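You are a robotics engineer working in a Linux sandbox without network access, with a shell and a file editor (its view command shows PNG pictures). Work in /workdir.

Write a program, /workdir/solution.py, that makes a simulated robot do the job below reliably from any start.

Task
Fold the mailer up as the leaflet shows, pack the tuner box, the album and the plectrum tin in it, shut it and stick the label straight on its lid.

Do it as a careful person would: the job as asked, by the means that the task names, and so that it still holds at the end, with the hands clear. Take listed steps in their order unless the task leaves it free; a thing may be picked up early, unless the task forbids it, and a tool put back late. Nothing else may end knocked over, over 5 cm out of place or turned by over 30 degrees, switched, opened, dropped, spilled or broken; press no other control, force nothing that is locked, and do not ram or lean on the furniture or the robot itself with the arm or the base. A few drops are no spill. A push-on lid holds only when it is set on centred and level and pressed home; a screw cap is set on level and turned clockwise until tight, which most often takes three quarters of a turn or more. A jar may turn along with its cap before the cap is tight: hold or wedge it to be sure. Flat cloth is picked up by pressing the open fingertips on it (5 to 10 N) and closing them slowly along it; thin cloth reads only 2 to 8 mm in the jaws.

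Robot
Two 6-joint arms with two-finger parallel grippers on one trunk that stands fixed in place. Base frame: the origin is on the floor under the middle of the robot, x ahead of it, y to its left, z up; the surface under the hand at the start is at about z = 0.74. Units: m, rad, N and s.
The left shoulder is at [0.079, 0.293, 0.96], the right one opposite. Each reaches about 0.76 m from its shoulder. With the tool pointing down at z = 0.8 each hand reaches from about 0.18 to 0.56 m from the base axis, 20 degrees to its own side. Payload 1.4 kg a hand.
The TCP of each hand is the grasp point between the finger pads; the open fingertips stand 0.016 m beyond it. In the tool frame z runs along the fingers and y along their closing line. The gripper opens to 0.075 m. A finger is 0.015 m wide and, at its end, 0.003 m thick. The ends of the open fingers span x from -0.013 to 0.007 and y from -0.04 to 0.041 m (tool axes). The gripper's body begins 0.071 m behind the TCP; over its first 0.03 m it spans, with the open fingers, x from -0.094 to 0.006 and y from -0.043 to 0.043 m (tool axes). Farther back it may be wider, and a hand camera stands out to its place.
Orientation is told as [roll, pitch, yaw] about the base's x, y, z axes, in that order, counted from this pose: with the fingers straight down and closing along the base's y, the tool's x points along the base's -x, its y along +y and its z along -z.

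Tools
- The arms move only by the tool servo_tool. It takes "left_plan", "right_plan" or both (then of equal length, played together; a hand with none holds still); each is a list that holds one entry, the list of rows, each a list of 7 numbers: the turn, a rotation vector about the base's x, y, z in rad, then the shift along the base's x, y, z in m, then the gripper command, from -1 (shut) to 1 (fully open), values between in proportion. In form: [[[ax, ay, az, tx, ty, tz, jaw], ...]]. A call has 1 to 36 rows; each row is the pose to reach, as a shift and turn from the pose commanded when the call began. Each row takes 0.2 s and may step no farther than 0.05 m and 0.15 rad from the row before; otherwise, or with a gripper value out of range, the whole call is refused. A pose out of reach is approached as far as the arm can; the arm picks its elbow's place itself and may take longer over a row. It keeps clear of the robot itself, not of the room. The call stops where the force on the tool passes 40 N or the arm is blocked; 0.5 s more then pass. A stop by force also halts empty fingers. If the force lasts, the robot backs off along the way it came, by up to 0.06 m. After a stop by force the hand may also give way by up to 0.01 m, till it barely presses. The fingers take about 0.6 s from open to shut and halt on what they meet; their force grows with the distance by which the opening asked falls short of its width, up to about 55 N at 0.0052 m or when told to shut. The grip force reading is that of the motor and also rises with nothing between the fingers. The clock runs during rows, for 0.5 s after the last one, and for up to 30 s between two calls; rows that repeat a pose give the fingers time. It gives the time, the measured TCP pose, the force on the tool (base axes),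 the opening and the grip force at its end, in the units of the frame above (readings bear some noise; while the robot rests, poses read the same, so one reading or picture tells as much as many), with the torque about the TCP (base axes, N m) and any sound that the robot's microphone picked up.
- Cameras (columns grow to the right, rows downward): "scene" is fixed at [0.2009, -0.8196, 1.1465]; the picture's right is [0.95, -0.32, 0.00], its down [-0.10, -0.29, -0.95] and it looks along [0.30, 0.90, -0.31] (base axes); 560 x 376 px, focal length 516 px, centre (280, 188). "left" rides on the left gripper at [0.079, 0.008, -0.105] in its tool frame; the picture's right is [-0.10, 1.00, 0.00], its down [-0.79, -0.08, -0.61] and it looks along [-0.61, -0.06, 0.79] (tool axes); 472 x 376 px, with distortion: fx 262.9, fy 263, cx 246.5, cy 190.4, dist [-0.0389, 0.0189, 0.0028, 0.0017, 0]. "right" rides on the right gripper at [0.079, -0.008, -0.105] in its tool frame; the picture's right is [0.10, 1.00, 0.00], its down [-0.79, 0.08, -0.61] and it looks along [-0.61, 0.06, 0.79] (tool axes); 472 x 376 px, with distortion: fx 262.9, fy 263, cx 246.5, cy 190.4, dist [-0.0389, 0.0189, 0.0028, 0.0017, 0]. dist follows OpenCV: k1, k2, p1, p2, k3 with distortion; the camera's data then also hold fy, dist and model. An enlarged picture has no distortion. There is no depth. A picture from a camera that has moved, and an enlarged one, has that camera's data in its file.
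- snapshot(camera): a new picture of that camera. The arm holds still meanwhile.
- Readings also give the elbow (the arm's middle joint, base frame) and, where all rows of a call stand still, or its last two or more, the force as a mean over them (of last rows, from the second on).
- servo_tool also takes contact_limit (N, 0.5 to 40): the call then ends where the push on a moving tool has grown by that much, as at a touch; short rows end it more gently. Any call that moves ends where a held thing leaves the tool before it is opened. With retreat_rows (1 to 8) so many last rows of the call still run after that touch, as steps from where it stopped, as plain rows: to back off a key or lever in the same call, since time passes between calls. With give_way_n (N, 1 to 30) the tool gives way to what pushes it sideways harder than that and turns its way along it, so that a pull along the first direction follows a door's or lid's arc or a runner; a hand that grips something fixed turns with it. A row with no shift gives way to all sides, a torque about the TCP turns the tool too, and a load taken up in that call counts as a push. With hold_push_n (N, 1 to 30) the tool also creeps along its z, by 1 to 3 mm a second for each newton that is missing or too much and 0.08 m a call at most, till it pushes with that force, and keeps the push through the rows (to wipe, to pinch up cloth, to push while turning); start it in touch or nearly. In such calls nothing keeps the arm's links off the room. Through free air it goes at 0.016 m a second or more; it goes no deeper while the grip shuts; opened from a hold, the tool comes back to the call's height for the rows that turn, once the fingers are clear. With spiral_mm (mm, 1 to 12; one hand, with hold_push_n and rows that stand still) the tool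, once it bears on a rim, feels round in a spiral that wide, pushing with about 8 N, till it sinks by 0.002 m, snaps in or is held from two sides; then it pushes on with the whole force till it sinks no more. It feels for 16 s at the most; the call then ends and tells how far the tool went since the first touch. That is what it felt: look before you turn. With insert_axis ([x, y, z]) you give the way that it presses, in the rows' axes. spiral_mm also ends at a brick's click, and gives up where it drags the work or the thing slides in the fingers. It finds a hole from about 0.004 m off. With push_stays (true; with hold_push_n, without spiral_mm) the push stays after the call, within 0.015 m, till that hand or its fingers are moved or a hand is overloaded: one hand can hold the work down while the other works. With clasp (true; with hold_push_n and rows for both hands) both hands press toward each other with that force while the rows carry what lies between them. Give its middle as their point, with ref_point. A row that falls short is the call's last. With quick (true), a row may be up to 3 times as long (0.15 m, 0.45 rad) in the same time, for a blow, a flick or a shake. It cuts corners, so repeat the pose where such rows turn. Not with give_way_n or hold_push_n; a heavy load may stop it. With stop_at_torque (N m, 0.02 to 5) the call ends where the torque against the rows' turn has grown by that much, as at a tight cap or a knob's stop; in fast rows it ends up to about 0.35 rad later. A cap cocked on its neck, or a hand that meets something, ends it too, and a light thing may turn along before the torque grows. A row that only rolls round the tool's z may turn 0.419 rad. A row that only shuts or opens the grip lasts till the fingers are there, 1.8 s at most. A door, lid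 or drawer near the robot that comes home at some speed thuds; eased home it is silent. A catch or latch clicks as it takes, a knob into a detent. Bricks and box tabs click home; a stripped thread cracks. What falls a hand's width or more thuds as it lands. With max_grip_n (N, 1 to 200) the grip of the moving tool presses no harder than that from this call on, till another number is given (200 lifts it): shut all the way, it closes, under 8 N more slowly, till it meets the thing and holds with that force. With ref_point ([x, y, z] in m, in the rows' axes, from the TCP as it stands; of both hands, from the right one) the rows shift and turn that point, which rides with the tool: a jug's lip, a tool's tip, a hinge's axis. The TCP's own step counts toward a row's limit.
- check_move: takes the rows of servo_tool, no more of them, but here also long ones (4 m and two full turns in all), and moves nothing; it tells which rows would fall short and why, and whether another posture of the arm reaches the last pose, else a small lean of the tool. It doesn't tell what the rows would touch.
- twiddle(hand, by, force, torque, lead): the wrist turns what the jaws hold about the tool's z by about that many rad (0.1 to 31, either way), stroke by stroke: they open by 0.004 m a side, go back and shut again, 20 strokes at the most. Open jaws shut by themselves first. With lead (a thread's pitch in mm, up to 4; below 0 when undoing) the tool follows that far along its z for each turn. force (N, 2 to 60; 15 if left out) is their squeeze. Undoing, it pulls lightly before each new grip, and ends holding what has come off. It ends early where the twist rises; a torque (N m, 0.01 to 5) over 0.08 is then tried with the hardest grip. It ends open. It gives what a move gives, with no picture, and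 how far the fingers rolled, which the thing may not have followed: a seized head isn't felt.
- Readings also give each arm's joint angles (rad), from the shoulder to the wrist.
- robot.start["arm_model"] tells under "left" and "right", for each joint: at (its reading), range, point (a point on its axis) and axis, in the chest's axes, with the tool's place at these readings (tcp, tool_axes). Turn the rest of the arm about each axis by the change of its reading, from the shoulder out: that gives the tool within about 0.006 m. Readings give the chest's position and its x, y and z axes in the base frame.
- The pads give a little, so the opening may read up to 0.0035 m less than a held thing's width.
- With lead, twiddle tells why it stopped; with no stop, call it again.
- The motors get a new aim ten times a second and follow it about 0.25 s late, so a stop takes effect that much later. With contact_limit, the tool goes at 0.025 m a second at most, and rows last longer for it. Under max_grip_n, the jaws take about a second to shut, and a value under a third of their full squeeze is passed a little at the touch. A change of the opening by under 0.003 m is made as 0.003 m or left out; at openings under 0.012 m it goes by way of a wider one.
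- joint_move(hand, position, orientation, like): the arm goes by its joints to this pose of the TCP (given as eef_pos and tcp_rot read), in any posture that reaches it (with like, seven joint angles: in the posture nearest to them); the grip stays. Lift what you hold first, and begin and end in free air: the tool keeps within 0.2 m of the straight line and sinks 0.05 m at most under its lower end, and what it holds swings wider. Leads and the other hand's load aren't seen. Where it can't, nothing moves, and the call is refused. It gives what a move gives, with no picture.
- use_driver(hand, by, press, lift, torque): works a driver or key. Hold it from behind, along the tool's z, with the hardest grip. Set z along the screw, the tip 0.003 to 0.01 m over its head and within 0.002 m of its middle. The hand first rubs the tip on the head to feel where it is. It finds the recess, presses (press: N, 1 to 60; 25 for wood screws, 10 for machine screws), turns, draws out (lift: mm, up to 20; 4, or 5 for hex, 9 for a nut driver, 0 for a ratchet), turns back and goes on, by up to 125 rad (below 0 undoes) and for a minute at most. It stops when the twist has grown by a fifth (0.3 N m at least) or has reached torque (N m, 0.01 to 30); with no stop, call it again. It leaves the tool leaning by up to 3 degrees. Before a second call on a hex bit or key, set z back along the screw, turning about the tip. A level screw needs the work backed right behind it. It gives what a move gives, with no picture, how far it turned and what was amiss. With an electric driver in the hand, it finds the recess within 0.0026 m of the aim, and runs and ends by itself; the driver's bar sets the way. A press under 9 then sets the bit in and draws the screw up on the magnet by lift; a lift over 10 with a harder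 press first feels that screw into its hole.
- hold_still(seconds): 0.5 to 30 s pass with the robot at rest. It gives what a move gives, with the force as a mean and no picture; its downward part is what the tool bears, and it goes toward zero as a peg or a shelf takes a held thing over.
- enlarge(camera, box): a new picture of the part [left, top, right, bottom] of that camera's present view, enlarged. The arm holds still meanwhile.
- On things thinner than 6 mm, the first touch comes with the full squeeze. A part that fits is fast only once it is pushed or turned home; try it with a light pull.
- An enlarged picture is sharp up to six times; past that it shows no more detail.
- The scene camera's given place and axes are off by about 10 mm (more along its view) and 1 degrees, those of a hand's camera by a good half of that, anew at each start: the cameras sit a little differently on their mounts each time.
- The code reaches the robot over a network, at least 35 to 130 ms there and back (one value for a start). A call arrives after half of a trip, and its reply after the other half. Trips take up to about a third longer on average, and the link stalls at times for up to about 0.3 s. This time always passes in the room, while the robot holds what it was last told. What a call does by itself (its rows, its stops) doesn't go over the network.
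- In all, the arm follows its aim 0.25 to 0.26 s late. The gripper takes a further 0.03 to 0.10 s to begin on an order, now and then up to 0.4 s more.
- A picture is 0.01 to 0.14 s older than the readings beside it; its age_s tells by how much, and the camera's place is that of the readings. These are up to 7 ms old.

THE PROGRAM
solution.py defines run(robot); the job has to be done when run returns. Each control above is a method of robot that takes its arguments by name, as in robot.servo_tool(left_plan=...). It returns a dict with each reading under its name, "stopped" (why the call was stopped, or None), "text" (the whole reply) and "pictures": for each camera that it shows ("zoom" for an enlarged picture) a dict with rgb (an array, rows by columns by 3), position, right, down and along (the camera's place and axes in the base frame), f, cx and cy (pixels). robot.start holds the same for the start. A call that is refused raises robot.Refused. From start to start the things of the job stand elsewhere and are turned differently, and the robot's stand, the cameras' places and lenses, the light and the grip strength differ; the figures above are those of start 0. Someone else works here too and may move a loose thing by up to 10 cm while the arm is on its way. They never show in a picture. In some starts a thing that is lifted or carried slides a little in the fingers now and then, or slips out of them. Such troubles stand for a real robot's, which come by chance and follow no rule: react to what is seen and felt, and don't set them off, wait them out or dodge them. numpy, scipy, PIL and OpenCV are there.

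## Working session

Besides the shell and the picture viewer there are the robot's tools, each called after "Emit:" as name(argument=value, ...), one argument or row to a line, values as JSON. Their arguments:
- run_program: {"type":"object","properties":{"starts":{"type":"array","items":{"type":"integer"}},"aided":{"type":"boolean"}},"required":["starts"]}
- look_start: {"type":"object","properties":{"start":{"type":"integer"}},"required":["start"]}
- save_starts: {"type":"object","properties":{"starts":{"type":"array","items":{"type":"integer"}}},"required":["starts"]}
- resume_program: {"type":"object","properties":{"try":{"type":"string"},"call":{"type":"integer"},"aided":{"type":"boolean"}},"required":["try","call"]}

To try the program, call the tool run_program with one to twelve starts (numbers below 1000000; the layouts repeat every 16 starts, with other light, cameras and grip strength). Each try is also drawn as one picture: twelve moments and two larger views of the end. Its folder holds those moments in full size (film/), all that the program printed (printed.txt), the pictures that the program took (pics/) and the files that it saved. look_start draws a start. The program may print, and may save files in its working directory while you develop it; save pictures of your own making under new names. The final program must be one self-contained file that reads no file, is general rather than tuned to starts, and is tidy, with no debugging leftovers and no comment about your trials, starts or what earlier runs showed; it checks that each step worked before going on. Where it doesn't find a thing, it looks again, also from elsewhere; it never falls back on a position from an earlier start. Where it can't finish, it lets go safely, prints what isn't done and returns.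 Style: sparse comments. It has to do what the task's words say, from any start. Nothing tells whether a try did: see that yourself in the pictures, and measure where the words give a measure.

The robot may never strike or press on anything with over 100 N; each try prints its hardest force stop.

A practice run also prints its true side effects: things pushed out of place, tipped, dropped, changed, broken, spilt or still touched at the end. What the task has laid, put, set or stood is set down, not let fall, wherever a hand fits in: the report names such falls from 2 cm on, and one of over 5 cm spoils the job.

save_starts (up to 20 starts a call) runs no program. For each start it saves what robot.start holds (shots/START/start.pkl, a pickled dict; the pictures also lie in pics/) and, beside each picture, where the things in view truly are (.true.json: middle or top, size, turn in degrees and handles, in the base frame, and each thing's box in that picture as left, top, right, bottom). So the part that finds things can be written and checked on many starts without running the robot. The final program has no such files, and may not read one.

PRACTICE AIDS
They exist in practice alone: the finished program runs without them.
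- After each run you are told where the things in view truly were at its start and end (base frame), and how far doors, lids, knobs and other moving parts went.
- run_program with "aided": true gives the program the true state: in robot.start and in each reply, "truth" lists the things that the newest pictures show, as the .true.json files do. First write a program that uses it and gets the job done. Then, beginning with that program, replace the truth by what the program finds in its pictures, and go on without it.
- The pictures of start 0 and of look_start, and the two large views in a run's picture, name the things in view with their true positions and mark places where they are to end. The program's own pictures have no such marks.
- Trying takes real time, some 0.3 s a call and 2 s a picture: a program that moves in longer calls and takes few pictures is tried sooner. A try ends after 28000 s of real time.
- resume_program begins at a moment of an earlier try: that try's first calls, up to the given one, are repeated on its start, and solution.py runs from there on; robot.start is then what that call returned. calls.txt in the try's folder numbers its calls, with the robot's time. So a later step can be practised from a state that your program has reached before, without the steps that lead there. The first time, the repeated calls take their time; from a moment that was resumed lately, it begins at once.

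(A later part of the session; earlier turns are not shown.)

```bash
cd /workdir && cat src/table.py && cat src/things.py
```

```text
STATION = np.array([0.365, 0.008, -4 * D])  # where the mailer suits both arms best
GRIP = 25.0  # N on the things to be packed
DRAG = 10.0  # N with which each hand presses on the blank to slide it


def placed(x):
    return pose(rv(Z * x[2]), [x[0], x[1], TABLE])


class Table(Folds):
    """Finding the things on the table and moving them about."""

    def overview(self):
        """Finds the things to be packed and the label, and maps the free table."""
        self.edge = self.corners()[:, 0].min() - 0.01
        views = []
        for arm, point, way in ((self.left, (0.68, 0.06), (0.7, -0.25)), (self.left, (0.5, 0.33), (0.3, 0)), (self.left, (0.3, 0.3), (0.1, 0)),
                                (self.right, (0.68, -0.06), (0.7, 0.25)), (self.right, (0.44, -0.31), (0.25, 0))):
            self.watch(arm, [*point, TABLE], [*way, -1], 0.4)
            views.append(self.picture(arm.name))
        views.append(self.picture("scene"))
        for name in ITEMS:
            self.seek_item(name, views)
        self.seek_label(views)
        self.bare = bare_table(views) | covered([item.corners() for item in self.items.values()], 0.015) | covered(flat_outlines(self.M), 0.009)
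        self.bare &= ~covered([self.fixed], 0.012)

    def search(self, find, views, spots):
        """What find makes of these pictures, or else of new ones taken of these spots."""
        found = find(views) if views else None
        for spot in spots:
            if found is not None:
                break
            arm = self.left if spot[1] > -0.03 else self.right
            self.watch(arm, [*spot[:2], TABLE], [0.3, 0, -1], 0.33)
            found = find([self.picture(arm.name), self.picture("scene")])
        return found

    def seek_item(self, name, views=()):
        last = [self.items.pop(name).T[:2, 3]] if name in self.items else []
        spots = last + [(0.33, 0.25), (0.55, 0.2), (0.45, 0.45), (0.35, 0.0), (0.45, -0.3)]
        item = self.search(lambda v: find_item(v, name, GRID[..., 0] > self.edge), views, spots)
        require(item, "the %s was not found" % name)
        self.items[name] = item

    def seek_label(self, views=()):
        last = [] if self.label is None else [self.label[:2, 3]]
        label = self.search(find_label, views, last + [(0.5, -0.25), (0.5, -0.42), (0.5, 0.3)])
        require(label is not None, "the label was not found")
        self.label = label
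        feeder = Block(self.label @ pose(np.eye(3), [0.026, 0, -FEEDER[2]]), FEEDER)
        self.fixed = np.vstack([feeder.points(), Block(self.label, [*LABEL, 0.001]).points()])

    def best_station(self, edge):
        """The handiest place for the mailer that is clear of the feeder and the leaflet and behind that edge."""
        room = cv2.distanceTransform((self.bare | (GRID[..., 0] < 0.35)).astype(np.uint8), cv2.DIST_L2, 5) * CELL
        rim = each(frames(np.eye(4), self.angles)[RIM_PANEL[RIM_CUT]], RIM_AT[RIM_CUT])
        rim = rim[rim[:, 2] < 0.03]

        def cost(x):
            P = app(placed(x), rim)
            near = np.maximum(0.02 - room[tuple((cells(P) // 16)[:, ::-1].T)], 0)
            return np.sum(((x - STATION) / [0.015, 0.025, 7 * D]) ** 2) + np.sum((near / 0.012) ** 2) + (max(edge - P[:, 0].min(), 0) / 0.004) ** 2
        return placed(min((STATION + np.subtract(k, (7, 4, 4)) * [0.007, 0.01, 3 * D] for k in np.ndindex(16, 9, 9)), key=cost))

    def make_room(self):
        """Sets aside what lies where the blank and the hands are to go, and slides the blank into place."""
        stations = self.best_station(self.edge), self.best_station(self.edge - 0.05), placed(STATION)
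        outlines = [P for M in stations for t in (0, 0.33, 0.67, 1) for P in flat_outlines(blend(self.M, M, t))[::1 if t else 99]]
        needed = covered(outlines, 0.02) | covered([P for M in stations for P in flat_outlines(M)], 0.05)
        for name in sorted(ITEMS, key=lambda n: -self.items[n].T[1, 3]):
            if (covered([self.items[name].corners()]) & needed).any():
                self.set_aside(name, *self.fetch(name))
        self.drag_to(stations[0])

    def grip_plan(self, arm, name):
        item, choices = self.items[name], []
        things, opening = self.things([name]), min(item.size[1] + 0.026, 0.075)
        reach = item.T[:3, 3] - arm.chain.point[0]
        for s in (-1, 1):
            along, across = s * item.T[:3, 0], s * item.T[:3, 1]
            leans = [(Y, -across, 9), (Y, 0.0, 15), (Z, -Z * np.cos(0.33) - along * np.sin(0.33), 6)]
            offset = -np.sign(along @ reach) * ramp(np.linalg.norm(reach[:2]), (0.5, 0.6), (0, item.size[0] / 2 - 0.018))
            down = Aim(item.T[:3, 3] + offset * along + 0.002 * Z, leans=leans, opening=opening, things=things, other=self.occupied(self.other(arm)))
            choices.append([Aim(down.at + 0.05 * Z, leans=leans, opening=opening, things=things), down])
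        return self.plan(arm, choices, 10)

    def find_near(self, name, view):
        item = self.items[name]
        return find_item([view], name, covered([item.corners()], 0.04), item.T[2, 3] - TABLE)

    def fetch(self, name):
        """Takes an item across its width; gives the arm and the item's pose in the hand."""
        for _ in range(5):
            item = self.items[name]
            arm = self.left if item.T[1, 3] > -0.1 else self.right
            plan = self.grip_plan(arm, name)
            self.travel(arm, plan.Q[0], plan.aims[0].opening)
            self.settle(arm, tol=0.002, tries=2)
            seen = self.find_near(name, self.picture(arm.name))
            if seen is None:
                self.seek_item(name)
                continue
            self.items[name], error = seen, seen.T[:3, 3] - item.T[:3, 3]
            twist = (yaw_of(seen.T) - yaw_of(item.T) + np.pi / 2) % np.pi - np.pi / 2
            if np.linalg.norm(error) > 0.015 or abs(twist) > 0.2:
                continue
            above, down = [shift(turn(Z, item.T[:3, 3], twist) @ T, error) for T in plan.poses]
            self.move({arm: Way(above)})
            self.land(arm, down)
            self.move({arm: Way(shift(arm.goal, 0.002 * Z))})
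            self.move({arm: Way(opening=0.0)}, hold=6, max_grip_n=GRIP)
            if abs(arm.width - item.size[1]) < 0.007:
                across = unit(arm.at[:3, 1] * [-1, -1, 0])
                middle = seen.T[:3, 3] + across * (across @ (arm.at[:3, 3] - seen.T[:3, 3]))
                del self.items[name]
                self.carrier = arm
                return arm, inv(arm.at) @ pose(np.c_[np.cross(across, Z), across, Z], middle)
            self.move({arm: [Way(opening=0.075), Way(), Way(), Way(above)]}, max_grip_n=200)
            self.seek_item(name)
        raise Failed("the %s could not be picked up" % name)

    def put_plan(self, arm, held, width, T, offsets, firm, up=Z):
        """How to set a held thing down at T, by way of a row of offsets."""
        leans, things = [(held[:3, 0], T[:3, 0], firm), (held[:3, 2], up, 40)], self.things()
        aims = [Aim(T[:3, 3] + d, held[:3, 3], leans, width + 0.01, things=things, other=self.occupied(self.other(arm))) for d in (*offsets, 0)]
        return self.plan(arm, [aims], 2)

    def put(self, name, held, plan):
        """Carries an item along a plan, sets it down and sees where it lies."""
        arm, width = plan.arm, ITEMS[name][1]
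        for leg in (lambda: self.move({arm: Way(shift(arm.goal, 0.04 * Z), speed=0.015)}),
                    lambda: self.travel(arm, plan.Q[0], 0.0, 0.035),
                    lambda: self.move({arm: [Way(T, speed=0.02) for T in plan.poses[:2]]}),
                    lambda: self.move({arm: [Way(T, speed=0.008) for T in (*plan.poses[1:-1], shift(plan.poses[-1], 0.012 * Z))]})):
            last = Block(arm.at @ held, ITEMS[name])
            leg()
            if arm.width < width - 0.008:
                self.carrier, self.items[name] = None, last
                self.move({arm: Way(shift(arm.goal, 0.03 * Z), width + 0.01)}, max_grip_n=200)
                return self.seek_item(name)
        self.land(arm, plan.poses[-1])
        self.move({arm: Way(opening=width + 0.01)}, hold=2, max_grip_n=200)
        T = plan.poses[-1] @ held
        self.carrier, self.items[name] = None, Block(pose(rv(Z * yaw_of(T)), T[:3, 3]), ITEMS[name])
        self.move({arm: [Way(T, speed=0.012) for T in plan.poses[-2:0:-1]]})
        self.items[name] = self.find_near(name, self.picture(arm.name)) or self.items[name]

    def set_aside(self, name, arm, held):
        here = (arm.at @ held)[:3, 3]
        taken = covered([item.corners() for item in self.items.values()] + flat_outlines(self.M) + flat_outlines(placed(STATION)), 0.075)
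        free = cv2.erode((self.bare & (GRID[..., 0] > self.edge)).astype(np.uint8), np.ones((31, 31), np.uint8)).astype(bool) & ~taken
        reach = np.linalg.norm(GRID - arm.chain.point[0][:2], axis=-1)
        cost = np.linalg.norm(GRID - here[:2], axis=-1) + 3 * np.abs(reach - np.clip(reach, 0.26, 0.45)) + 3 * np.maximum(0.39 - arm.side * GRID[..., 1], 0) + ~free
        spot = np.r_[GRID[np.unravel_index(cost.argmin(), cost.shape)], TABLE]
        inward = yaw_of(np.c_[arm.chain.point[0] - spot])
        plan = self.put_plan(arm, held, ITEMS[name][1], placed([*spot[:2], inward]), [0.05 * Z, 0.04 * Z], 2)
        self.put(name, held, plan)

    def drag_to(self, goal):
        """Slides the flat blank with the fingertips of both hands."""
        arms = self.left, self.right
        for _ in range(5):
            distance, angle = gap(self.M, goal)
            if distance < 0.011 and angle < 3.5 * D:
                return
            plans = {}
            for a in arms:
                leans, points = [(Z, unit([0.1, -0.25 * a.side, -1]), 2)], [app(blend(self.M, goal, t), [0.01, 0.135 * a.side, THICK]) for t in (0, 0.5, 1)]
                aims = [Aim(p, leans=leans, push=-DRAG * Z, things=self.things()) for p in points]
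                plans[a] = self.plan(a, [[Aim(points[0] + 0.03 * Z, leans=leans, things=self.things())] + aims], 4)
            for a in arms:
                self.travel(a, plans[a].Q[0], 0.0)
                self.land(a, plans[a].poses[1])
            pull = {a: 0.45 * DRAG * (p.aims[3].at - p.aims[1].at) / max(np.linalg.norm(p.aims[3].at - p.aims[1].at), 0.008) for a, p in plans.items()}
            self.move({a: [Way(push=-DRAG * Z), Way(push=pull[a] - DRAG * Z), *[Way(T, speed=0.006) for T in p.poses[2:]]] for a, p in plans.items()})
            for _ in range(3):
                short = {a: (p.poses[3] - a.at)[:3, 3] * [1, 1, 0] for a, p in plans.items()}
                if max(map(np.linalg.norm, short.values())) > 0.004:
                    self.move({a: Way(shift(a.goal, 0.8 * d), speed=0.004) for a, d in short.items()})
            self.move({a: Way(push=-DRAG * Z) for a in arms})
            self.move({a: [Way(pose(a.goal[:3, :3], a.at[:3, 3]), push=NO_PUSH), Way(shift(a.at, 0.05 * Z))] for a in arms})
            self.M = goal
            self.park(*arms)
            self.look(0.024)
        raise Failed("the blank could not be slid into place")

    def packed(self, name):
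        """Whether an item lies in the mailer, clear of where the lid's flaps come down."""
        u, v, _ = app(inv(self.M), self.items[name].corners()).T
        return np.abs(v).max() < 0.09 and -0.052 < u.min() and u.max() < 0.068

    def pack(self, name, v, level):
        """Lays an item in the mailer at v, on what lies there up to that level."""
        if name not in self.items:
            self.seek_item(name)
        for _ in range(5):
            if self.packed(name):
                self.park(self.left, self.right)
                self.look()
                return
            arm, held = self.fetch(name)
            T = self.M @ pose(rv(Z * arm.side * np.pi / 2), [-0.002, v, THICK + level])
            over, low = [(z - level) * Z - ahead * self.way(1, 0) for z, ahead in ((0.085, 0.015), (0.05, 0.012))]
            # The hand leans away from the upright lid, which its wrist would meet.
            plan = self.put_plan(arm, held, ITEMS[name][1], T, [over + self.way(0, 1) * (0.2 * arm.side - v), over, low], 25, self.way(-0.12, 0, 1))
            if max(plan.costs[:-1]) > 15 or plan.costs[-1] > 90:
                self.set_aside(name, arm, held)
            else:
                self.put(name, held, plan)
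        raise Failed("the %s is not packed" % name)


LABEL = np.array([0.114, 0.076])
NIP = 0.012  # how much of the label's length is between the fingers


def hull_points(view, P):
    """Of these points, those on the rim of their picture, with their pixels and outward normals."""
    px = view.project(app(inv(view.T), P))
    hull = cv2.convexHull(px.astype(np.float32))[:, 0]
    t = np.roll(hull, -1, 0) - hull
    n = np.c_[t[:, 1], -t[:, 0]] / (np.linalg.norm(t, axis=1)[:, None] + 1e-9)
    depth = px @ n.T - np.sum(n * hull, 1)
    i = np.flatnonzero((depth.max(1) > -0.7) & view.free(px))
    return i, px[i], n[depth[i].argmax(1)]


def fit_rim(views, tones, model, sigma, reaches=(20, 12, 7, 4, 3)):
    """The x for which the points model(x) fill what is bright in each view's tone, and the share of rim found."""
    sigma = np.array(sigma, float)
    x = np.zeros(len(sigma))
    for reach in reaches:
        found, count = [], 10
        for v, tone in zip(views, tones):
            i, px, normal = hull_points(v, model(x))
            seen, ok = find_steps(v, px, normal, reach, tone)
            found.append((v, i[ok], seen[ok], normal[ok]))
            count += len(i)

        def res(x):
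            P = model(x)
            return np.concatenate([np.sum((v.project(app(inv(v.T), P[i])) - seen) * n, 1) for v, i, seen, n in found] + [2 * x / sigma])
        r = least_squares(res, x, loss="cauchy", f_scale=max(reach / 4, 1), x_scale=sigma, max_nfev=15)
        x = r.x
    return x, np.sum(np.abs(r.fun[:-len(x)]) < 1.3) / count


def rectangle(a, b, step=0.003):
    return panel_rim(np.array([(-a, -b), (a, -b), (a, b), (-a, b)]) / 2, step)


def panel_rim(outline, step):
    return np.array([a + (b - a) * t for a, b in zip(outline, np.roll(outline, -1, 0))
                     for t in np.linspace(0, 1, int(np.linalg.norm(b - a) / step) + 1, endpoint=False)])


def bent(s, slopes):
    """Reach and drop at lengths s beyond the fingers, for the slopes of the label's three thirds."""
    knots = np.maximum(np.arange(4) * LABEL[0] / 3 - NIP, 0)
    return np.array([np.interp(s, knots, np.r_[0, np.cumsum(f(slopes) * np.diff(knots))]) for f in (np.cos, np.sin)])


def hanging(sag):
    """The held label's rim in the frame of its root: x along it, z out of its face."""
    P = rectangle(*LABEL) + [LABEL[0] / 2 - NIP, 0]
    reach, drop = bent(P[:, 0], [0, 0.8 * sag, sag])
    return np.c_[reach + np.minimum(P[:, 0], 0), P[:, 1], -drop][(P[:, 0] > 0) | (np.abs(P[:, 1]) > 0.02)]


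class Block:
    """A box-shaped thing; T is the middle of its underside."""

    def __init__(self, T, size):
        self.T, self.size = T, np.array(size)

    def corners(self):
        a, b, h = self.size / [2, 2, 1]
        return app(self.T, slab(-a, a, -b, b, 0) + slab(-a, a, -b, b, h))

    def points(self):
        return surface(self.corners(), 0.015)


ITEMS = {"tuner box": (0.07, 0.048, 0.018), "album": (0.085, 0.04, 0.016), "plectrum tin": (0.06, 0.045, 0.016)}
FEEDER = (0.118, 0.12, 0.075)
CELL = 0.003
GRID = np.stack(np.meshgrid(np.arange(0.1, 0.9, CELL), np.arange(-0.66, 0.66, CELL), indexing="ij"), -1)


def colour(view, name):
    """1 where a picture has this thing's colour, with its print closed over."""
    r, g, b = np.moveaxis(view.im, 2, 0)
    mask = {"tuner box": lambda: (g > 1.03 * r + 2) & (g > 1.1 * b + 2),
            "album": lambda: (b > 0.98 * r + 2) & (b > 0.97 * g) & (b > 0.98 * r + 0.1 * g + 4),
            "plectrum tin": lambda: (r - 2 * g + b > 0.16 * r + 3) & (r > 1.2 * b + 10),
            "label": lambda: (b > 0.68 * g) & (b > 0.62 * r) & (b > 0.55 * np.percentile(g, 90))}[name]()
    size = max(3, int(0.008 * view.f[0] / max(view.T[2, 3] - TABLE, 0.2))) | 1
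    return cv2.morphologyEx(mask.astype(np.float32), cv2.MORPH_CLOSE, np.ones((size, size)))


def from_above(view, image, height):
    """An image laid out on the plane at that height over the table, and which cells the camera sees."""
    Q = app(inv(view.T), np.dstack([GRID, np.full(GRID.shape[:2], TABLE + height)]))
    px = view.project(Q)
    return view.sample(image, px), view.free(px) & (Q[..., 2] > 0.05) & (np.linalg.norm(Q[..., :2], axis=-1) < 1.3 * Q[..., 2])


def cells(P):
    return np.round((P[:, :2] - GRID[0, 0])[:, ::-1] / CELL * 16).astype(np.int32)


def match(layers, yaws):
    """The best place and turn for rectangles (size, offset, weight) laid on maps, and its score."""
    n, best = int(0.13 / CELL), (-np.inf, None)
    for yaw in yaws:
        R, score = rv(Z * yaw * D), 0
        for votes, (a, b), offset, weight in layers:
            shape = np.zeros((2 * n + 1,) * 2, np.float32)
            corners = (rectangle(a, b, 1) + [offset, 0]) @ R[:2, :2].T
            cv2.fillPoly(shape, [cells(corners + GRID[n, n])], 1, shift=4)
            score = score + cv2.filter2D(votes.astype(np.float32), -1, shape * weight / shape.sum(), borderType=cv2.BORDER_CONSTANT)
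        k = np.unravel_index(score.argmax(), score.shape)
        best = max(best, (score[k], pose(R, [*GRID[k], TABLE])), key=lambda b: b[0])
    return best


def merged(views, images, height):
    """The mean of several images on one plane, the nearer cameras counting more."""
    total, weight = 0, 1e-3
    for v, image in zip(views, images):
        flat, seen = from_above(v, image, height)
        w = seen * (0.3 / np.linalg.norm(GRID - v.T[:2, 3], axis=-1).clip(0.2)) ** 2
        total, weight = total + w * flat, weight + w
    return total / weight


def find_item(views, name, where, level=0.0):
    """An item within the cells `where`; None if the pictures don't show it."""
    a, b, h = ITEMS[name]
    tones = [colour(v, name) for v in views]
    votes = merged(views, tones, level + 0.7 * h) * where
    score, T = match([(votes, (a, b), 0, 2.2), (votes, (a + 0.03, b + 0.03), 0, -2.2)], range(0, 180, 15))
    T[2, 3] += level
    edges = np.vstack([np.c_[rectangle(a, b), np.full(len(rectangle(a, b)), z)] for z in (0, h)])
    x, share = fit_rim(views, [100 * cv2.GaussianBlur(t, (0, 0), 1) for t in tones], lambda x: app(on_table(T, x), edges), (0.01, 0.01, 0.4))
    DEV('item', name, score, share)
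    return Block(on_table(T, x), ITEMS[name]) if score > 0.55 else None


def fit_label(views, T):
    """The label's pose near T, and the share of its rim that shows."""
    rim = np.c_[rectangle(*LABEL), np.zeros(len(rectangle(*LABEL)))]
    x, share = fit_rim(views, [v.im[..., 2] for v in views], lambda x: app(shift(on_table(T, x), x[3] * Z), rim), (0.01, 0.01, 0.2, 0.002))
    DEV('labelfit', share, (x*1000).round(1))
    return shift(on_table(T, x), x[3] * Z), share


def find_label(views):
    """The label's pose on the feeder, x leading away from its free end; None if the pictures don't show it."""
    tones = [colour(v, "label") for v in views]
    white = merged(views, tones, FEEDER[2]) * (GRID[..., 0] > 0.33)
    dark = merged(views, [((v.im[..., 0] < 1.25 * v.im[..., 2] + 6) & (t == 0)).astype(np.float32) for v, t in zip(views, tones)], FEEDER[2])
    score, T = match([(white, LABEL, 0, 1), (dark, FEEDER[:2], 0.026, 2), (dark, LABEL, 0, -1)], range(-60, 61, 6))
    DEV('label', score)
    return fit_label(views, shift(T, FEEDER[2] * Z))[0] if score > 1.1 else None


def bare_table(views):
    """The cells in which some camera sees the table or the card on it."""
    bare = np.zeros(GRID.shape[:2], bool)
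    for v in views:
        card, table = card_mask(v)
        ratio = v.im[..., 2] / (v.im[..., 1] + 1)
        flat, seen = from_above(v, ratio * table, 0.0)
        near = seen & (flat > 0) & (np.abs(GRID[..., 0] - 0.45) < 0.15) & (np.abs(GRID[..., 1]) < 0.4)
        if near.any():
            flat, _ = from_above(v, (card | table & (ratio < np.median(flat[near]) + 0.06)).astype(np.float32), 0.0)
            bare |= seen & (flat > 0.5)
    return cv2.medianBlur(bare.astype(np.uint8), 5) > 0


def covered(outlines, margin=0.0):
    """The cells within a margin of these convex outlines."""
    mask = np.ones(GRID.shape[:2], np.uint8)
    for P in outlines:
        cv2.fillConvexPoly(mask, cv2.convexHull(cells(P)), 0, shift=4)
    return cv2.distanceTransform(mask, cv2.DIST_L2, 5) * CELL <= margin


def flat_outlines(M):
    return [app(M, P) for P in OUTLINES]


def yaw_of(T):
    return np.arctan2(T[1, 0], T[0, 0])
```

```bash
cd /workdir && cat src/motion.py src/hands.py
```

```text
SIDES = ("left", "right")
LAG = np.array([0.006, 0.028, 0.019, 0.025, 0.021, 0.020])  # rad a joint trails by friction
KP = np.array([80.0, 80.0, 80.0, 10.0, 10.0, 10.0])  # N m / rad
SAG = np.array([0, 0, 0.14, 0.33, 0.06, 0]) * D  # rad / N m
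FLEX = np.array([0.12, 0.1, 0.08, 0.25, 0.4, 0]) * D  # rad / N m under a push
LASH = np.array([0.13, 0.1, 0.06, 0.1, 0.12, 0.25]) * D
TIP = 0.016
WRIST = np.array([-0.044, 0, -0.182])
MOTOR = 1.8  # how far the wrist's motor stands out, in lengths of its bracket
NO_PUSH = np.zeros(3)


def tool(z, x, p):
    """Fingertip pose at p with the fingers along z and the camera's side toward x."""
    z = unit(z)
    x = unit(np.asarray(x, float) - z * np.dot(x, z))
    return pose(np.c_[x, np.cross(z, x), z], p)


def shift(T, d):
    return pose(T[:3, :3], T[:3, 3] + d)


def blend(A, B, t):
    w = logr(B[:3, :3] @ A[:3, :3].T)
    return pose(rv(w * t) @ A[:3, :3], A[:3, 3] + t * (B[:3, 3] - A[:3, 3]))


def gap(A, B):
    return np.linalg.norm(A[:3, 3] - B[:3, 3]), np.linalg.norm(logr(A[:3, :3] @ B[:3, :3].T))


TO_TIP = pose(np.eye(3), [0, 0, TIP])


class Arm:
    """One arm. Poses are those of the fingertips; at and goal are true ones, cmd is the motors' own."""

    def __init__(self, name, start):
        self.name = name
        self.side = 1 if name == "left" else -1
        self.chain = Chain(start["arm_model"][name], np.array(start["chest position"]))
        self.chain.T0 = self.chain.T0 @ TO_TIP
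        self.zero = np.zeros(6)  # joint zero errors
        self.mount = np.zeros(6)  # camera mount error
        self.lead = np.zeros(6)  # how far each joint's friction is taken up, -1 to 1
        self.push = NO_PUSH
        self.lever = np.zeros(3)  # where on the hand the push acts
        self.read(start)
        self.opening = self.width
        self.rebase()

    def bend(self, q, lead):
        """What sag and backlash add to the joint readings."""
        T, J, p = self.chain.fk(q, True)
        masses = [(1.0, (p[2] + p[3]) / 2, 3), (0.5, p[4], 4), (0.4, p[5], 5), (0.7, app(T, [-0.04, 0, -0.12]), 6)]
        load = [sum(m * 9.8 * np.cross(c - p[j], -Z) @ J[3:, j] for m, c, k in masses if k > j) for j in range(6)]
        return SAG * load - LASH * np.clip(lead, -1, 1) - FLEX * self.torques(T, J)

    def torques(self, T, J):
        return J.T @ np.r_[self.push, np.cross(T[:3, :3] @ self.lever, self.push)]

    def read(self, r):
        R = Rot.from_euler("xyz", r[self.name + "_tcp_rot"]).as_matrix() @ DOWN
        self.reported = pose(R, r[self.name + "_eef_pos"]) @ TO_TIP
        q = np.array(r[self.name + "_joint angles"])[self.chain.idx]
        self.q_motor = self.chain.ik(self.reported, q, 0)[0]
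        self.q = self.q_motor + self.zero + self.bend(self.q_motor, self.lead)
        self.at = self.chain.fk(self.q)
        self.force = np.array(r[self.name + "_ft_force"])
        self.width = r[self.name + "_width"]

    def rebase(self, cmd=None):
        self.cmd, self.goal, self.q_goal = self.reported if cmd is None else cmd, self.at, self.q
        self.lead, self.push = np.zeros(6), NO_PUSH

    def rest(self, keep_turn=True):
        """Takes the place where the tips have met something as the goal."""
        self.goal = pose((self.goal if keep_turn else self.at)[:3, :3], self.at[:3, 3])
        self.q_goal, self.lead = self.chain.ik(self.goal, self.q)[0], np.zeros(6)

    def command(self, T, push):
        """The command that brings the tips to T, allowing for friction and for the push wanted."""
        q, _ = self.chain.ik(T, self.q_goal)
        self.lead = np.clip(self.lead + (q - self.q_goal) / 0.003, -1, 1)
        self.goal, self.q_goal, self.push = T, q, push
        return self.aim()

    def aim(self):
        T, J, _ = self.chain.fk(self.q_goal, True)
        q = self.q_goal - self.zero - self.bend(self.q_goal, self.lead) + LAG * self.lead + self.torques(T, J) / KP
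        return self.chain.fk(np.clip(q, self.chain.lo + 0.015, self.chain.hi - 0.015))

    def correction(self):
        e = np.clip(self.q_goal - self.q, -0.03, 0.03)
        ahead = self.lead * LAG
        new = np.where(e * ahead > 0, ahead + e, np.sign(e) * LAG * 0.8)
        self.lead = np.where(np.abs(e) > [0.0012, 0.002, 0.002, 0.004, 0.004, 0.008], new, ahead) / LAG
        return self.aim()

    def solids(self, q=None, width=None):
        """Convex pieces that make up the hand, then those of the arm."""
        T, _, p = self.chain.fk(self.q if q is None else q, True)
        hand = [app(T, s) for s in hand_solids(self.width if width is None else width)]
        motor = app(T, WRIST) + MOTOR * (p[4] - app(T, WRIST))
        links = [(p[0] - 0.03 * Z, p[1], 0.05), (p[1], p[2], 0.045), (p[2], p[3], 0.045), (p[3], motor, 0.042), (motor, p[5], 0.04)]
        return hand, [np.vstack([a + r * BALL, b + r * BALL]) for a, b, r in links]


def slab(x0, x1, y0, y1, z):
    return [(x, y, z) for x in (x0, x1) for y in (y0, y1)]


BALL = np.array([unit(np.subtract(p, 1)) for p in np.ndindex(3, 3, 3) if p != (1, 1, 1)])
FINGER = [(0, -0.006, 0.003), (-0.027, -0.031, 0.008), (-0.051, -0.052, 0.018), (-0.067, -0.094, 0.026), (-0.085, -0.094, 0.029)]


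def hand_solids(width):
    out = []
    for s in (-1, 1):
        cuts = [slab(x, 0.006, s * width / 2, s * (width / 2 + t), z) for z, x, t in FINGER]
        out += [a + b for a, b in zip(cuts, cuts[1:])]
    half = max(0.046, width / 2 + 0.03)
    out.append(slab(-0.098, 0.006, -half, half, -0.085) + slab(-0.098, 0.006, -0.046, 0.046, -0.11))
    out.append(slab(-0.095, -0.014, -0.03, 0.03, -0.11) + slab(-0.075, -0.014, -0.03, 0.03, -0.17))
    out.append(slab(-0.02, 0.11, -0.02, 0.02, -0.115) + slab(-0.02, 0.11, -0.02, 0.02, -0.15))
    return [np.array(s) for s in out]


class Way:
    """A waypoint: pose, jaw opening and push on the surroundings; None keeps the last."""

    def __init__(self, T=None, opening=None, push=None, speed=0.03):
        self.T, self.opening, self.push, self.speed = T, opening, push, speed


class Body:
    """Both arms, moved by waypoints."""

    def __init__(self, robot):
        self.robot = robot
        self.arms = {h: Arm(h, robot.start) for h in SIDES}
        self.left, self.right = self.arms["left"], self.arms["right"]
        self.reply = robot.start
        self.clicks = 0

    def send(self, rows, again=2, **options):
        """Plays rows of commands; after a stop by force it takes them up again that many times."""
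        count = len(next(iter(rows.values())))
        for a in range(0, count, 36):
            plans, first = {}, {h: self.arms[h].cmd for h in rows}
            for h, part in rows.items():
                arm, part = self.arms[h], part[a:a + 36]
                C = arm.cmd @ inv(TO_TIP)
                plans[h + "_plan"] = [[
                    [*map(float, logr(T[:3, :3] @ C[:3, :3].T)), *map(float, (T @ inv(TO_TIP) - C)[:3, 3]),
                     float(np.clip(w / 0.0375 - 1, -1, 1))] for T, w in part]]
                arm.cmd = part[-1][0]
            self.reply = self.robot.servo_tool(**plans, **options)
            self.clicks += self.reply["text"].count("click")
            for arm in self.arms.values():
                arm.read(self.reply)
            short = re.findall(r"(left|right) hand out of reach.*?\(row (\d+):.*?short by ([\d.]+) m", self.reply["text"])
            stop = re.search(r"row (\d+).*(left the tool|force on the tool)", self.reply["stopped"] or "")
            if stop and (again or "left" in stop[2]):
                still = {h: [(arm.cmd, arm.opening)] for h, arm in self.arms.items() if h not in rows}
                for arm in self.arms.values():
                    arm.cmd = arm.reported
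                if still:
                    self.play(still)
                done = a + min(int(stop[1]), count - a - 1)
                return self.play({h: part[done:] for h, part in rows.items()}, again=again - ("force" in stop[2]), **options)
            if self.reply["stopped"]:
                for arm in self.arms.values():
                    arm.rebase()
                return False
            if short:
                k = min(int(row) for _, row, _ in short)
                for h in rows:
                    A, B = (first[h], *[T for T, _ in rows[h][a:]])[k - 1:k + 1]
                    left = sum(float(d) for g, row, d in short if g == h and int(row) == k)
                    self.arms[h].rebase(blend(B, A, min(1.0, left / (gap(A, B)[0] + 1e-6))))
                return False
        return True

    def play(self, rows, **options):
        """Sends commands, with rows put in where a step would be too long."""
        last = {h: self.arms[h].cmd for h in rows}
        out = {h: [] for h in rows}
        for i in range(len(next(iter(rows.values())))):
            steps = [gap(last[h] @ inv(TO_TIP), rows[h][i][0] @ inv(TO_TIP)) for h in rows]
            n = int(max(max(d / 0.047, a / 0.14) for d, a in steps)) + 1
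            for h in rows:
                T, w = rows[h][i]
                out[h] += [(blend(last[h], T, (k + 1) / n), w) for k in range(n)]
                last[h] = T
        return self.send(out, **options)

    def move(self, ways, hold=0, **options):
        """ways maps arms to waypoints; the arms' n-th waypoints are reached together."""
        ways = {a: w if isinstance(w, list) else [w] for a, w in ways.items()}
        rows = {a.name: [] for a in ways}
        for i in range(max(map(len, ways.values()))):
            legs, n = {}, 1
            for a, ws in ways.items():
                w = ws[i] if i < len(ws) else Way()
                T = a.goal if w.T is None else w.T
                push = a.push if w.push is None else np.asarray(w.push, float)
                d, ang = gap(a.goal, T)
                n = max(n, int(np.ceil(max(d / w.speed, ang / 0.12, np.linalg.norm(push - a.push) / 3) - 1e-6)))
                legs[a] = (a.goal, T, a.push, push, a.opening)
                a.opening = a.opening if w.opening is None else w.opening
            for a, (A, B, f, g, was) in legs.items():
                for t in np.arange(1, n + 1) / n:
                    rows[a.name].append((a.command(blend(A, B, t), f + t * (g - f)), was + t * (a.opening - was)))
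        for h in rows:
            rows[h] += rows[h][-1:] * hold
        return self.play(rows, **options)

    def settle(self, *arms, tol=0.0012, tries=3):
        for _ in range(tries):
            off = [a for a in arms if gap(a.at, a.goal)[0] > tol]
            if not off:
                break
            self.play({a.name: [(a.correction(), a.opening)] for a in off})

    def resync(self, arm):
        """In free air: if the hand is far from where it was sent, gives the motors an absolute command."""
        distance, angle = gap(arm.at, arm.goal)
        if distance < 0.017 and angle < 0.08:
            return False
        arm.rebase()
        try:
            self.reply = self.robot.joint_move(hand=arm.name, position=self.reply[arm.name + "_eef_pos"], orientation=self.reply[arm.name + "_tcp_rot"],
                                               like=self.reply[arm.name + "_joint angles"])
        except self.robot.Refused:
            return True
        arm.read(self.reply)
        return True


PARK = np.array([17, -24, 92, 82, 76, -86]) * D  # high to the side, with the camera on the work
HOLD = 20.0  # N with which a hand holds the mailer down


def ramp(x, xs, ys):
    return float(np.interp(x, xs, ys))


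class Hands(World):
    """Planned moves among the things on the table."""

    def __init__(self, robot):
        super().__init__(robot)
        self.fixed = NOTHING  # points of the label feeder
        self.items, self.label = {}, None
        self.carrier = None  # the arm that holds an item
        self.peeled = False  # whether the right hand holds the label

    def other(self, arm):
        return self.right if arm is self.left else self.left

    def degrees(self, name):
        return self.angles[name] / D

    def spot(self, u, v, z=0.0):
        return app(self.M, [u, v, z])

    def way(self, u, v, z=0.0):
        return self.M[:3, :3] @ unit([u, v, z])

    def frame(self, name, **angles):
        return self.M @ panel_poses({**self.angles, **angles})[name]

    def things(self, skip=(), **angles):
        poses = panel_poses({**self.angles, **angles})
        card = [app(self.M @ poses[n], P) for n, P in PANEL_POINTS.items() if n not in skip]
        P = np.vstack(card + [self.fixed] * ("feeder" not in skip) + [item.points() for n, item in self.items.items() if n not in skip])
        return P[P[:, 2] > TABLE + 0.005]

    def occupied(self, arm):
        """The points that an arm's motors are told to take up."""
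        return arm_points(arm, motor_angles(arm, arm.q_goal[None], arm.push)[0], arm.opening)

    def travel(self, arm, q, opening=None, room=0.025):
        """Goes to a posture through free air."""
        opening = arm.opening if opening is None else opening
        for _ in range(3):
            self.resync(arm)
            Q, _ = route(arm, arm.q_goal, q, max(opening, arm.opening, arm.width), self.things(), self.occupied(self.other(arm)), room)
            done = self.move({arm: [Way(arm.chain.fk(p), opening, NO_PUSH, 0.035) for p in between(Q, 2)[1:]]}, again=0)
            if done and gap(arm.at, arm.goal)[0] < 0.017:
                return
        raise Failed("the way was blocked")

    def park(self, *arms):
        for a in arms:
            if np.abs(a.q - PARK).max() > 0.1:
                self.travel(a, PARK)

    def watch(self, arm, point, way, distance):
        """Points a hand's camera at a place, along that way."""
        camera = nudge(self.lenses[arm.name].on_hand, arm.mount)
        ray = camera[:3, :3] @ unit([0, -0.25, 1])
        aim = Aim(point, camera[:3, 3] + distance * ray, [(ray, unit(way), 6)], 0.075, things=self.things(),
                  other=self.occupied(self.other(arm)), firm=0.1, room=0.04, touch=False)
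        self.travel(arm, self.plan(arm, [[aim]], 1).Q[0], 0.075)

    def land(self, arm, T):
        """Comes down from just above T until the tips rest on what lies there."""
        self.move({arm: Way(shift(T, 0.009 * Z), speed=0.005)})
        self.settle(arm)
        self.move({arm: Way(shift(T, -0.004 * Z), speed=0.003)})
        arm.rest()

    def lift_off(self, arm, T):
        self.move({arm: Way(push=NO_PUSH)})
        arm.rest()
        self.move({arm: Way(T, speed=0.02)})

    def let_up(self, hold):
        self.lift_off(hold.arm, hold.poses[0])

    def plan_hold(self, arm, spots, things, other, brace=NO_PUSH):
        """Where and how a hand can press the mailer down, clear of the other hand's work."""
        choices, lean = [], self.way(0.15, -0.5 * arm.side, -1)
        for p in spots:
            down = Aim(self.spot(*p, THICK), leans=[(Z, lean, 2)], push=brace - HOLD * Z, things=things, other=other)
            above = Aim(down.at + 0.03 * Z - 0.02 * lean, leans=down.leans, things=self.things(), touch=False, room=0.01)
            choices.append([above, down])
        return self.plan(arm, choices, 8)

    def hold(self, plan, force=HOLD):
        arm = plan.arm
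        self.travel(arm, plan.Q[0], 0.0)
        self.land(arm, plan.poses[1])
        self.move({arm: Way(push=-force * Z)})

    def work(self, arm, ways, **options):
        """Moves one hand; if the other holds the mailer down, it leans against the push."""
        holder = self.other(arm)
        if holder.push[2] > -5:
            return self.move({arm: ways}, **options)
        push, brace = arm.push, []
        for w in ways:
            push = push if w.push is None else np.asarray(w.push, float)
            brace.append(Way(push=holder.push * Z - 0.75 * push * [1, 1, 0]))
        return self.move({arm: ways, holder: brace}, **options)

    def sight(self, arm):
        """Where this hand's camera sees the mailer."""
        view = self.picture(arm.name)
        fit = Fit([view], self.M, self.angles, self.locked)
        fit.refine((14, 9, 5, 3, 3), {n: 4 * D for n, a in self.angles.items() if a > 0.3}, 0.015)
        near = app(inv(self.M), arm.at[:3, 3]) * [1, 1, 0]
        seen = shift(fit.M, app(view.T @ fit.camera(0) @ fit.M, near) - app(fit.M, near))
        if fit.share < 0.35:
            return self.look(0.016).M
        self.M = fit.M
        return seen

    def approach(self, plan):
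        """Goes to a plan's first posture and gives its poses, moved to where this hand sees the mailer."""
        arm = plan.arm
        self.travel(arm, plan.Q[0], plan.aims[0].opening)
        self.settle(arm, tol=0.002, tries=2)
        moved = self.sight(arm) @ inv(plan.M)
        distance, angle = gap(moved @ plan.poses[1], plan.poses[1])
        require(distance < 0.03 and angle < 12 * D, "the mailer has moved")
        plan.poses, plan.M = [moved @ T for T in plan.poses], moved @ plan.M
        return plan.poses

    def plan(self, arm, choices, smooth):
        plan = Plan(arm, choices, smooth=smooth)
        plan.M = self.M
        return plan

    def follow(self, plan, keys, speed=0.008, loaded=True, **options):
        ways = [Way(plan.poses[k], plan.aims[k].opening, plan.aims[k].push * loaded, speed) for k in keys]
        return self.work(plan.arm, ways, **options)
```

```bash
cd /workdir && cat tr.sh; cat src/dev.py; grep -n "labelfit\|label" runs/090_start56/log.txt | head -40; ls runs/090_start56 | head -80
```

```text
#!/bin/bash
# tr.sh run from to hand keys : compact trace
python3 - "$@" <<'E'
import sys,re,glob
r,a,b,h=sys.argv[1:5]; keys=sys.argv[5].split(',') if len(sys.argv)>5 else []
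f=glob.glob('/workdir/runs/%s/trace.txt'%r)[0]
for l in open(f):
    n,s=l.split()[:2]
    if int(a)<=int(n)<=int(b) and s in h:
        d=eval(l[l.index('{'):].replace('np.float64','')); t=re.sub(r'(cmd|q) \[[^]]*\] ?','',l[:l.index('{')]); t=re.sub(r'\s+',' ',t).replace('[ ','[').replace('. ',' ').replace('.]',']')
        print(t,' '.join('%s=%s'%(k,d[k]) for k in keys if k in d))
E


import pickle, base64, zlib, copy
np.set_printoptions(suppress=True,linewidth=200)
_f=[]
def log(*a):
    if not _f: _f.append(open('log.txt','w'))
    _f[0].write(' '.join(map(str,a))+'\n'); _f[0].flush()
SHORT={'front wall':'front','back wall':'back','lid':'lid','tuck flap':'tuck'}
for _s in ('left','right'):
    for _a,_b in (('outer wall','outer'),('wall top','top'),('inner wall','inner'),('front ear','fear'),('back ear','bear'),('lid wing','wing'),('wing','wing')):
        SHORT[_s+' '+_a]=_b+'_'+_s[0]
def tangles(truth):
    d={SHORT.get(t['name'][7:],t['name'][7:]):t['now'] for t in truth or [] if 'now' in t}; n={t['name']:t for t in truth or []}
    if 'back' not in d and 'lid' in d and 'mailer' in n:
        p=app(inv(truthM(truth)),n['mailer lid']['centre']); d['back']=round(np.arctan2(p[2]-MID,p[0]-0.0665)/D-d['lid']*0.507,1)
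    return d
def truthM(t):
    t={x['name']:x for x in t}; m=t['mailer']
    return pose(rv(Z*(m['yaw']+90)*D),[*m['centre'][:2],0.74])
class Tap:
    def __init__(s,robot,n=0): s.r=robot; s.n=n; s.start=robot.start; s.Refused=robot.Refused; s.truth=robot.start.get('truth'); s.b=None; s.keep=True; s.time=0
    def __getattr__(s,k):
        f=getattr(s.r,k)
        def g(**kw):
            r=f(**kw); s.n+=1
            s.truth=r.get('truth',s.truth); s.time=r.get('time_s',s.time)
            if r.get('stopped'): log('  !! call',s.n,'stopped:',str(r['stopped'])[:150])
            for l in r['text'].split('\n'):
                if any(w in l.lower() for w in('sound','heard','click','thud','out of reach','leant')) and k!='check_move': log('  !! call',s.n,l[:200])
            if r.get('pictures') and s.keep and k in('snapshot','enlarge'):
                pickle.dump(dict(n=s.n,kw=kw,pic=next(iter(r['pictures'].values())),truth=r.get('truth'),state=state_of(s.b) if s.b else None),open('shot%04d.pkl'%s.n,'wb'))
            return r
        return g
def plain(o):
    if isinstance(o,View): return ('View',{k:(v.name if k=='arm' and v else v) for k,v in o.__dict__.items() if k not in('rgb','im','yellow','blocked')})
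    if isinstance(o,dict) and any(isinstance(v,View) for v in o.values()): return ('Views',{k:plain(v)[1] for k,v in o.items()})
    if isinstance(o,dict) and any(isinstance(v,Block) for v in o.values()): return ('Blocks',{k:v.__dict__ for k,v in o.items()})
    return o
def state_of(b):
    d={k:plain(v) for k,v in b.__dict__.items() if k not in('robot','arms','left','right','reply','sights','carrier')}
    d['reply']={k:v for k,v in b.reply.items() if k not in('pictures','truth')}
    d['arms']={h:dict(a.__dict__,chain=a.chain.__dict__) for h,a in b.arms.items()}
    d['n']=getattr(b.robot,'n',0)
    return copy.deepcopy(d)
def restore(d,robot=None,cls=None):
    cls=cls or globals().get('Job',World)
    b=cls.__new__(cls); b.clicks=0; b.loose={}; b.locked=set(); b.carrier=None; b.peeled=False; b.__dict__.update(d); b.arms={}
    for h,x in d['arms'].items():
        a=Arm.__new__(Arm); a.lever=np.zeros(3); a.__dict__.update(x); a.chain=Chain.__new__(Chain); a.chain.__dict__.update(x['chain']); b.arms[h]=a
    b.left,b.right=b.arms['left'],b.arms['right']
    for k,v in d.items():
        if isinstance(v,tuple) and v and isinstance(v[0],str) and v[0]=='View':
            w=View.__new__(View); w.__dict__.update(v[1]); w.arm=b.arms.get(w.arm); setattr(b,k,w)
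        if isinstance(v,tuple) and v and isinstance(v[0],str) and v[0]=='Views':
            o={}
            for n,x in v[1].items():
                w=o[n]=View.__new__(View); w.__dict__.update(x); w.arm=b.arms.get(w.arm)
            setattr(b,k,o)
        if isinstance(v,tuple) and v and isinstance(v[0],str) and v[0]=='Blocks': setattr(b,k,{n:Block(**x) for n,x in v[1].items()})
    for n in PANELS: b.angles.setdefault(n,0.0)
    if robot is not None: b.robot=Tap(robot,d['n']); b.robot.b=b
    return b
def begin(robot):
    if 'STATE' in globals(): return restore(pickle.loads(zlib.decompress(base64.b64decode(STATE))),robot)
    t=Tap(robot); t.b=globals().get('Job',World)(t); return t.b
def save(b,name):
    pickle.dump(state_of(b),open(name+'.state','wb')); log('== saved',name,'call',b.robot.n,'t',b.robot.time)
def tshow(b,tag=''):
    t=b.robot.truth or []
    log('   ',b.robot.n,tag,changed(b),*[(x['centre'],x['yaw'],x['tilt']) for x in t if x['name']=='mailer'])
_last={}
def changed(b):
    t=tangles(b.robot.truth); d={k:v for k,v in t.items() if abs(v-_last.get(k,0))>0.9}; _last.update(d); return d
def mshow(b,a,tag=''):
    M=b.M; f=lambda T:(app(inv(M),T[:3,3])*1000).round(1)
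    log(b.robot.n,tag,a.name[0],'goal',f(a.goal),'at',f(a.at),'rot',(M[:3,:3].T@logr(a.at[:3,:3]@a.goal[:3,:3].T)/D).round(1),'F',(M[:3,:3].T@a.force).round(1),'w',a.width,changed(b))
def zoom(b,P,w=0.2,tag=''):
    v=b.zoom('scene',[app(b.M,P)],w/3); tshow(b,tag); return v

def gauge(b,truth=None):
    """ties truth to the robot's frame"""
    b.G=b.M@inv(truthM(truth or b.robot.truth)); cheat(b,b.robot.start.get('truth') or []); cheat(b)
def cheat(b,truth=None):
    truth=b.robot.truth if truth is None else truth
    for t in truth:
        T=b.G@pose(rv(Z*t.get('yaw',0)*D),[*t.get('centre',[0,0])[:2],TABLE])
        if t['name']=='mailer': b.M=b.G@truthM(truth)
        if t['name'] in('tuner box','album','plectrum tin'): b.items[t['name']]=Block(T,t['size'])
        if t['name']=='label' and not len(b.fixed):
            if (T[0,1]<0): T=T@pose(rv(Z*np.pi),[0,0,0])
            b.fixed=np.vstack([Block(T@pose(np.eye(3),[0,0.026,0]),[0.12,0.118,0.075]).points(),Block(T@pose(np.eye(3),[0,0,0.073]),[0.076,0.114,0.002]).points()]); b.label=T
    b.angles.update({k:v*D for k,v in tangles(truth).items()})
def peek(b,P=(0.02,0,0.07),w=0.75,tag=''):
    zoom(b,P,w,tag); cheat(b)

_send=Body.send; _t=[]
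def boxpos(b):
    for t in b.robot.truth or []:
        if t['name']=='mailer' and hasattr(b,'G'):
            E=inv(b.M)@b.G@truthM(b.robot.truth); return {'box':[round(float(x),1) for x in (*E[:2,3]*1000,yaw_of(E)/D,t.get('tilt',0))]}
    return {}
def _traced(b,rows,**o):
    r=_send(b,rows,**o)
    if not _t: _t.append(open('trace.txt','w'))
    if b.M is not None:
        f=lambda T:(app(inv(b.M),T[:3,3])*1000).round(1); g=lambda v:(b.M[:3,:3].T@v).round(1)
        for h in rows:
            a=b.arms[h]; print(b.robot.n,h[0],'goal',f(a.goal),'at',f(a.at),'cmd',f(a.cmd),'push',g(a.push),'F',g(a.force),'w',a.width,'q',(a.q/D).round(1),{k:v for k,v in tangles(b.robot.truth).items() if abs(v)>0.7}|boxpos(b),file=_t[0],flush=True)
    return r
Body.send=_traced

def steps(b,p,keys,tag,**o):
    for k in keys:
        ok=b.follow(p,k if isinstance(k,(list,range)) else [k],**o); mshow(b,p.arm,(tag,k))
        if not ok: raise Failed(tag)

_look=World.look; _seen={}
_pic=World.picture
def _picture(b,*a):
    v=_pic(b,*a); t=b.robot.truth if hasattr(b.robot,'n') else None
    if t: _seen.update(tangles(t)); _seen.update({'M':truthM(t)} if any(x['name']=='mailer' for x in t) else {})
    return v
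World.picture=_picture
def _logged_look(b,*a,**k):
    _seen.clear(); M0=b.M; f=_look(b,*a,**k); e=''
    if 'M' in _seen and hasattr(b,'G'):
        T=b.G@_seen['M']; e=((f.M-T)[:2,3]*1000).round(1),round(logr(f.M[:3,:3]@T[:3,:3].T)[2]/D,1)
    log('  look',b.robot.n,len(f.views),'share %.2f'%f.share,'moved',(app(inv(M0),f.M[:3,3])[:2]*1000).round(),round(logr(f.M[:3,:3]@M0[:3,:3].T)[2]/D,1),'err',*e,
        ' '.join('%s %d/%s(%.1f)'%(n,round(a/D),_seen.get(n),f.support[n]) for n,a in f.angles.items() if n in k or abs(a/D-_seen.get(n,a/D))>4))
    return f
World.look=_logged_look

def tcheck(b):
    """own estimates against the truth, in mm and degrees"""
    T={t['name']:t for t in (b.robot.start.get('truth') or [])}; T.update({t['name']:t for t in b.robot.truth or []}); o=[]
    for n,P in [(n,i.T) for n,i in b.items.items()]+[('label',b.label)]:
        if n in T and P is not None:
            t=b.G@pose(rv(Z*(T[n]['yaw']+90*(n=='label'))*D),T[n]['centre']); o.append('%s %s %.0f'%(n[:5],((P-t)[:2,3]*1000).round(),((yaw_of(P)-yaw_of(t))/D+90)%180-90))
    log('  check',*o)
def where(M): return '(%.3f %.3f %.0f)'%(M[0,3],M[1,3],yaw_of(M)/D)

# ---- whole-job logging
VERB=False
def DEV(*a):
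    log('    ',*[round(x,2) if isinstance(x,float) else x for x in a])
_plan=Hands.plan
def _logged_plan(b,arm,choices,smooth):
    import sys
    p=_plan(b,arm,choices,smooth); who=sys._getframe(1).f_code.co_name
    if max(p.costs)>12 or VERB: log('    plan',who,arm.name[0],p.choice,np.round(p.costs).astype(int))
    return p
Hands.plan=_logged_plan
_route=route
def route(arm,*a):
    Q,least=_route(arm,*a)
    if least<0.006: log('    route',arm.name[0],round(least,3))
    return Q,least
_sight=Hands.sight; _refine=Fit.refine; _fits=[]
def _logged_refine(f,*a,**k):
    _refine(f,*a,**k); _fits[:]=[f]
Fit.refine=_logged_refine
def _logged_sight(b,arm):
    M0=b.M; near=app(inv(M0),arm.at[:3,3])*[1,1,0]; S=_sight(b,arm); d=(app(S,near)-app(M0,near))*1000
    if _fits[0].share<0.55 or np.abs(d).max()>6 or VERB: log('    sight',b.robot.n,arm.name[0],round(_fits[0].share,2),d.round(1))
    return S
Hands.sight=_logged_sight
_init=Failed.__init__
def _failed(e,*a): log('  FAILED:',*a); Exception.__init__(e,*a)
Failed.__init__=_failed
_held=Label.see_held_label
def _logged_held(b,arm,root,sag):
    r=_held(b,arm,root,sag); E=inv(ROOT)@r[0]; log('    held label',(E[:3,3]*1000).round(1),(logr(E[:3,:3])/D).round(1),round(r[1],2),round(r[2],2)); return r
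Label.see_held_label=_logged_held
def truth_line(b):
    t={x['name']:x for x in b.robot.truth or []}; o=[]
    if 'mailer' in t:
        T=truthM(b.robot.truth); o.append(where(T))
        for n in (*ITEMS,'label'):
            if n in t:
                p=app(inv(T),t[n]['centre'])*1000
                if np.abs(p[:2]).max()<130: o.append('%s %s %.0f/%s'%(n[:5],p.round().astype(int),(t[n]['yaw']-yaw_of(T)/D+90)%180-90,t[n].get('tilt')))
    return ' '.join(o)
def drive(robot,last=99,tries=None):
    b=begin(robot); b.__dict__.setdefault('k',0); steps=b.steps()
    while b.k<min(len(steps),last+1):
        what,step,*args=steps[b.k]
        if tries==1:
            try: b.loose={}; trouble=step(*args)
            except Failed as e: trouble=e
        else: trouble=b.attempt(step,*args)
        if b.k==0 and robot.start.get('truth'): b.G=b.M@inv(truthM(robot.start['truth']))
        if trouble: log('STOPPED at',b.k,what,trouble); print('STOPPED at',b.k,what,trouble); b.picture('scene'); return b
        b.k+=1; pickle.dump(state_of(b),open('s%02d.state'%b.k,'wb')); log('== %d %s | call %d t %.0f |'%(b.k,what,b.robot.n,b.robot.time),truth_line(b))
    print('DONE',b.k); return b
5:     label 1.5407645
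6:     labelfit 0.96 [  1.3   2.2 -67.8   0.4]
83:     label 1.7410169
84:     labelfit 0.94 [ -0.6  -1.5 -66.6   1.1]
85:     labelfit 0.9 [-9.  -2.4  1.3  3.2]
86:    held label [-1.4  0.  -0.1] [ 0.   0.5 -0.1] 0.16 0.01
87:  FAILED: the label isn't in the hand
89:     label 1.7407724
90:     labelfit 0.94 [ -0.5  -1.6 -65.9   1.2]
91:     labelfit 0.9 [-9.1 -3.2  0.2  4.1]
92:    held label [0. 0. 0.] [-0. -0.  0.] 0.15 0.0
93:  FAILED: the label isn't in the hand
95:     label 1.7336316
96:     labelfit 0.94 [ -0.5  -1.6 -64.    1.1]
97:     labelfit 0.91 [-8.3 -2.   2.1  3.2]
98:    held label [3.6 0.  0.1] [-0.  -0.8  0.3] 0.13 0.01
99:  FAILED: the label isn't in the hand
101:     label 1.7374479
102:     labelfit 0.94 [ -0.2  -1.5 -63.9   1.2]
103:     labelfit 0.91 [-9.  -2.7 -0.5  4.2]
104:    held label [-1.5  0.  -0.1] [ 0.   0.5 -0.2] 0.17 0.01
105:  FAILED: the label isn't in the hand
106:STOPPED at 18 stick the label on the label isn't in the hand
calls.txt
film
film.png
log.txt
pics
printed.txt
s01.state
s02.state
s03.state
s04.state
s05.state
s06.state
s07.state
s08.state
s09.state
s10.state
s11.state
s12.state
s13.state
s14.state
s15.state
s16.state
s17.state
s18.state
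shot0003.pkl
shot0006.pkl
shot0009.pkl
shot0011.pkl
shot0013.pkl
shot0015.pkl
shot0017.pkl
shot0020.pkl
shot0022.pkl
shot0024.pkl
shot0026.pkl
shot0028.pkl
shot0030.pkl
shot0032.pkl
shot0035.pkl
shot0038.pkl
shot0040.pkl
shot0043.pkl
shot0044.pkl
shot0048.pkl
shot0068.pkl
shot0071.pkl
shot0075.pkl
shot0095.pkl
shot0115.pkl
shot0116.pkl
shot0117.pkl
shot0138.pkl
shot0139.pkl
shot0140.pkl
shot0144.pkl
shot0167.pkl
shot0168.pkl
shot0169.pkl
shot0175.pkl
shot0199.pkl
shot0200.pkl
shot0201.pkl
shot0205.pkl
shot0222.pkl
shot0223.pkl
shot0224.pkl
shot0228.pkl
shot0234.pkl
shot0251.pkl
shot0252.pkl
shot0265.pkl
shot0266.pkl
shot0267.pkl
shot0271.pkl
shot0276.pkl
shot0289.pkl
shot0290.pkl
shot0291.pkl
shot0295.pkl
shot0300.pkl
```

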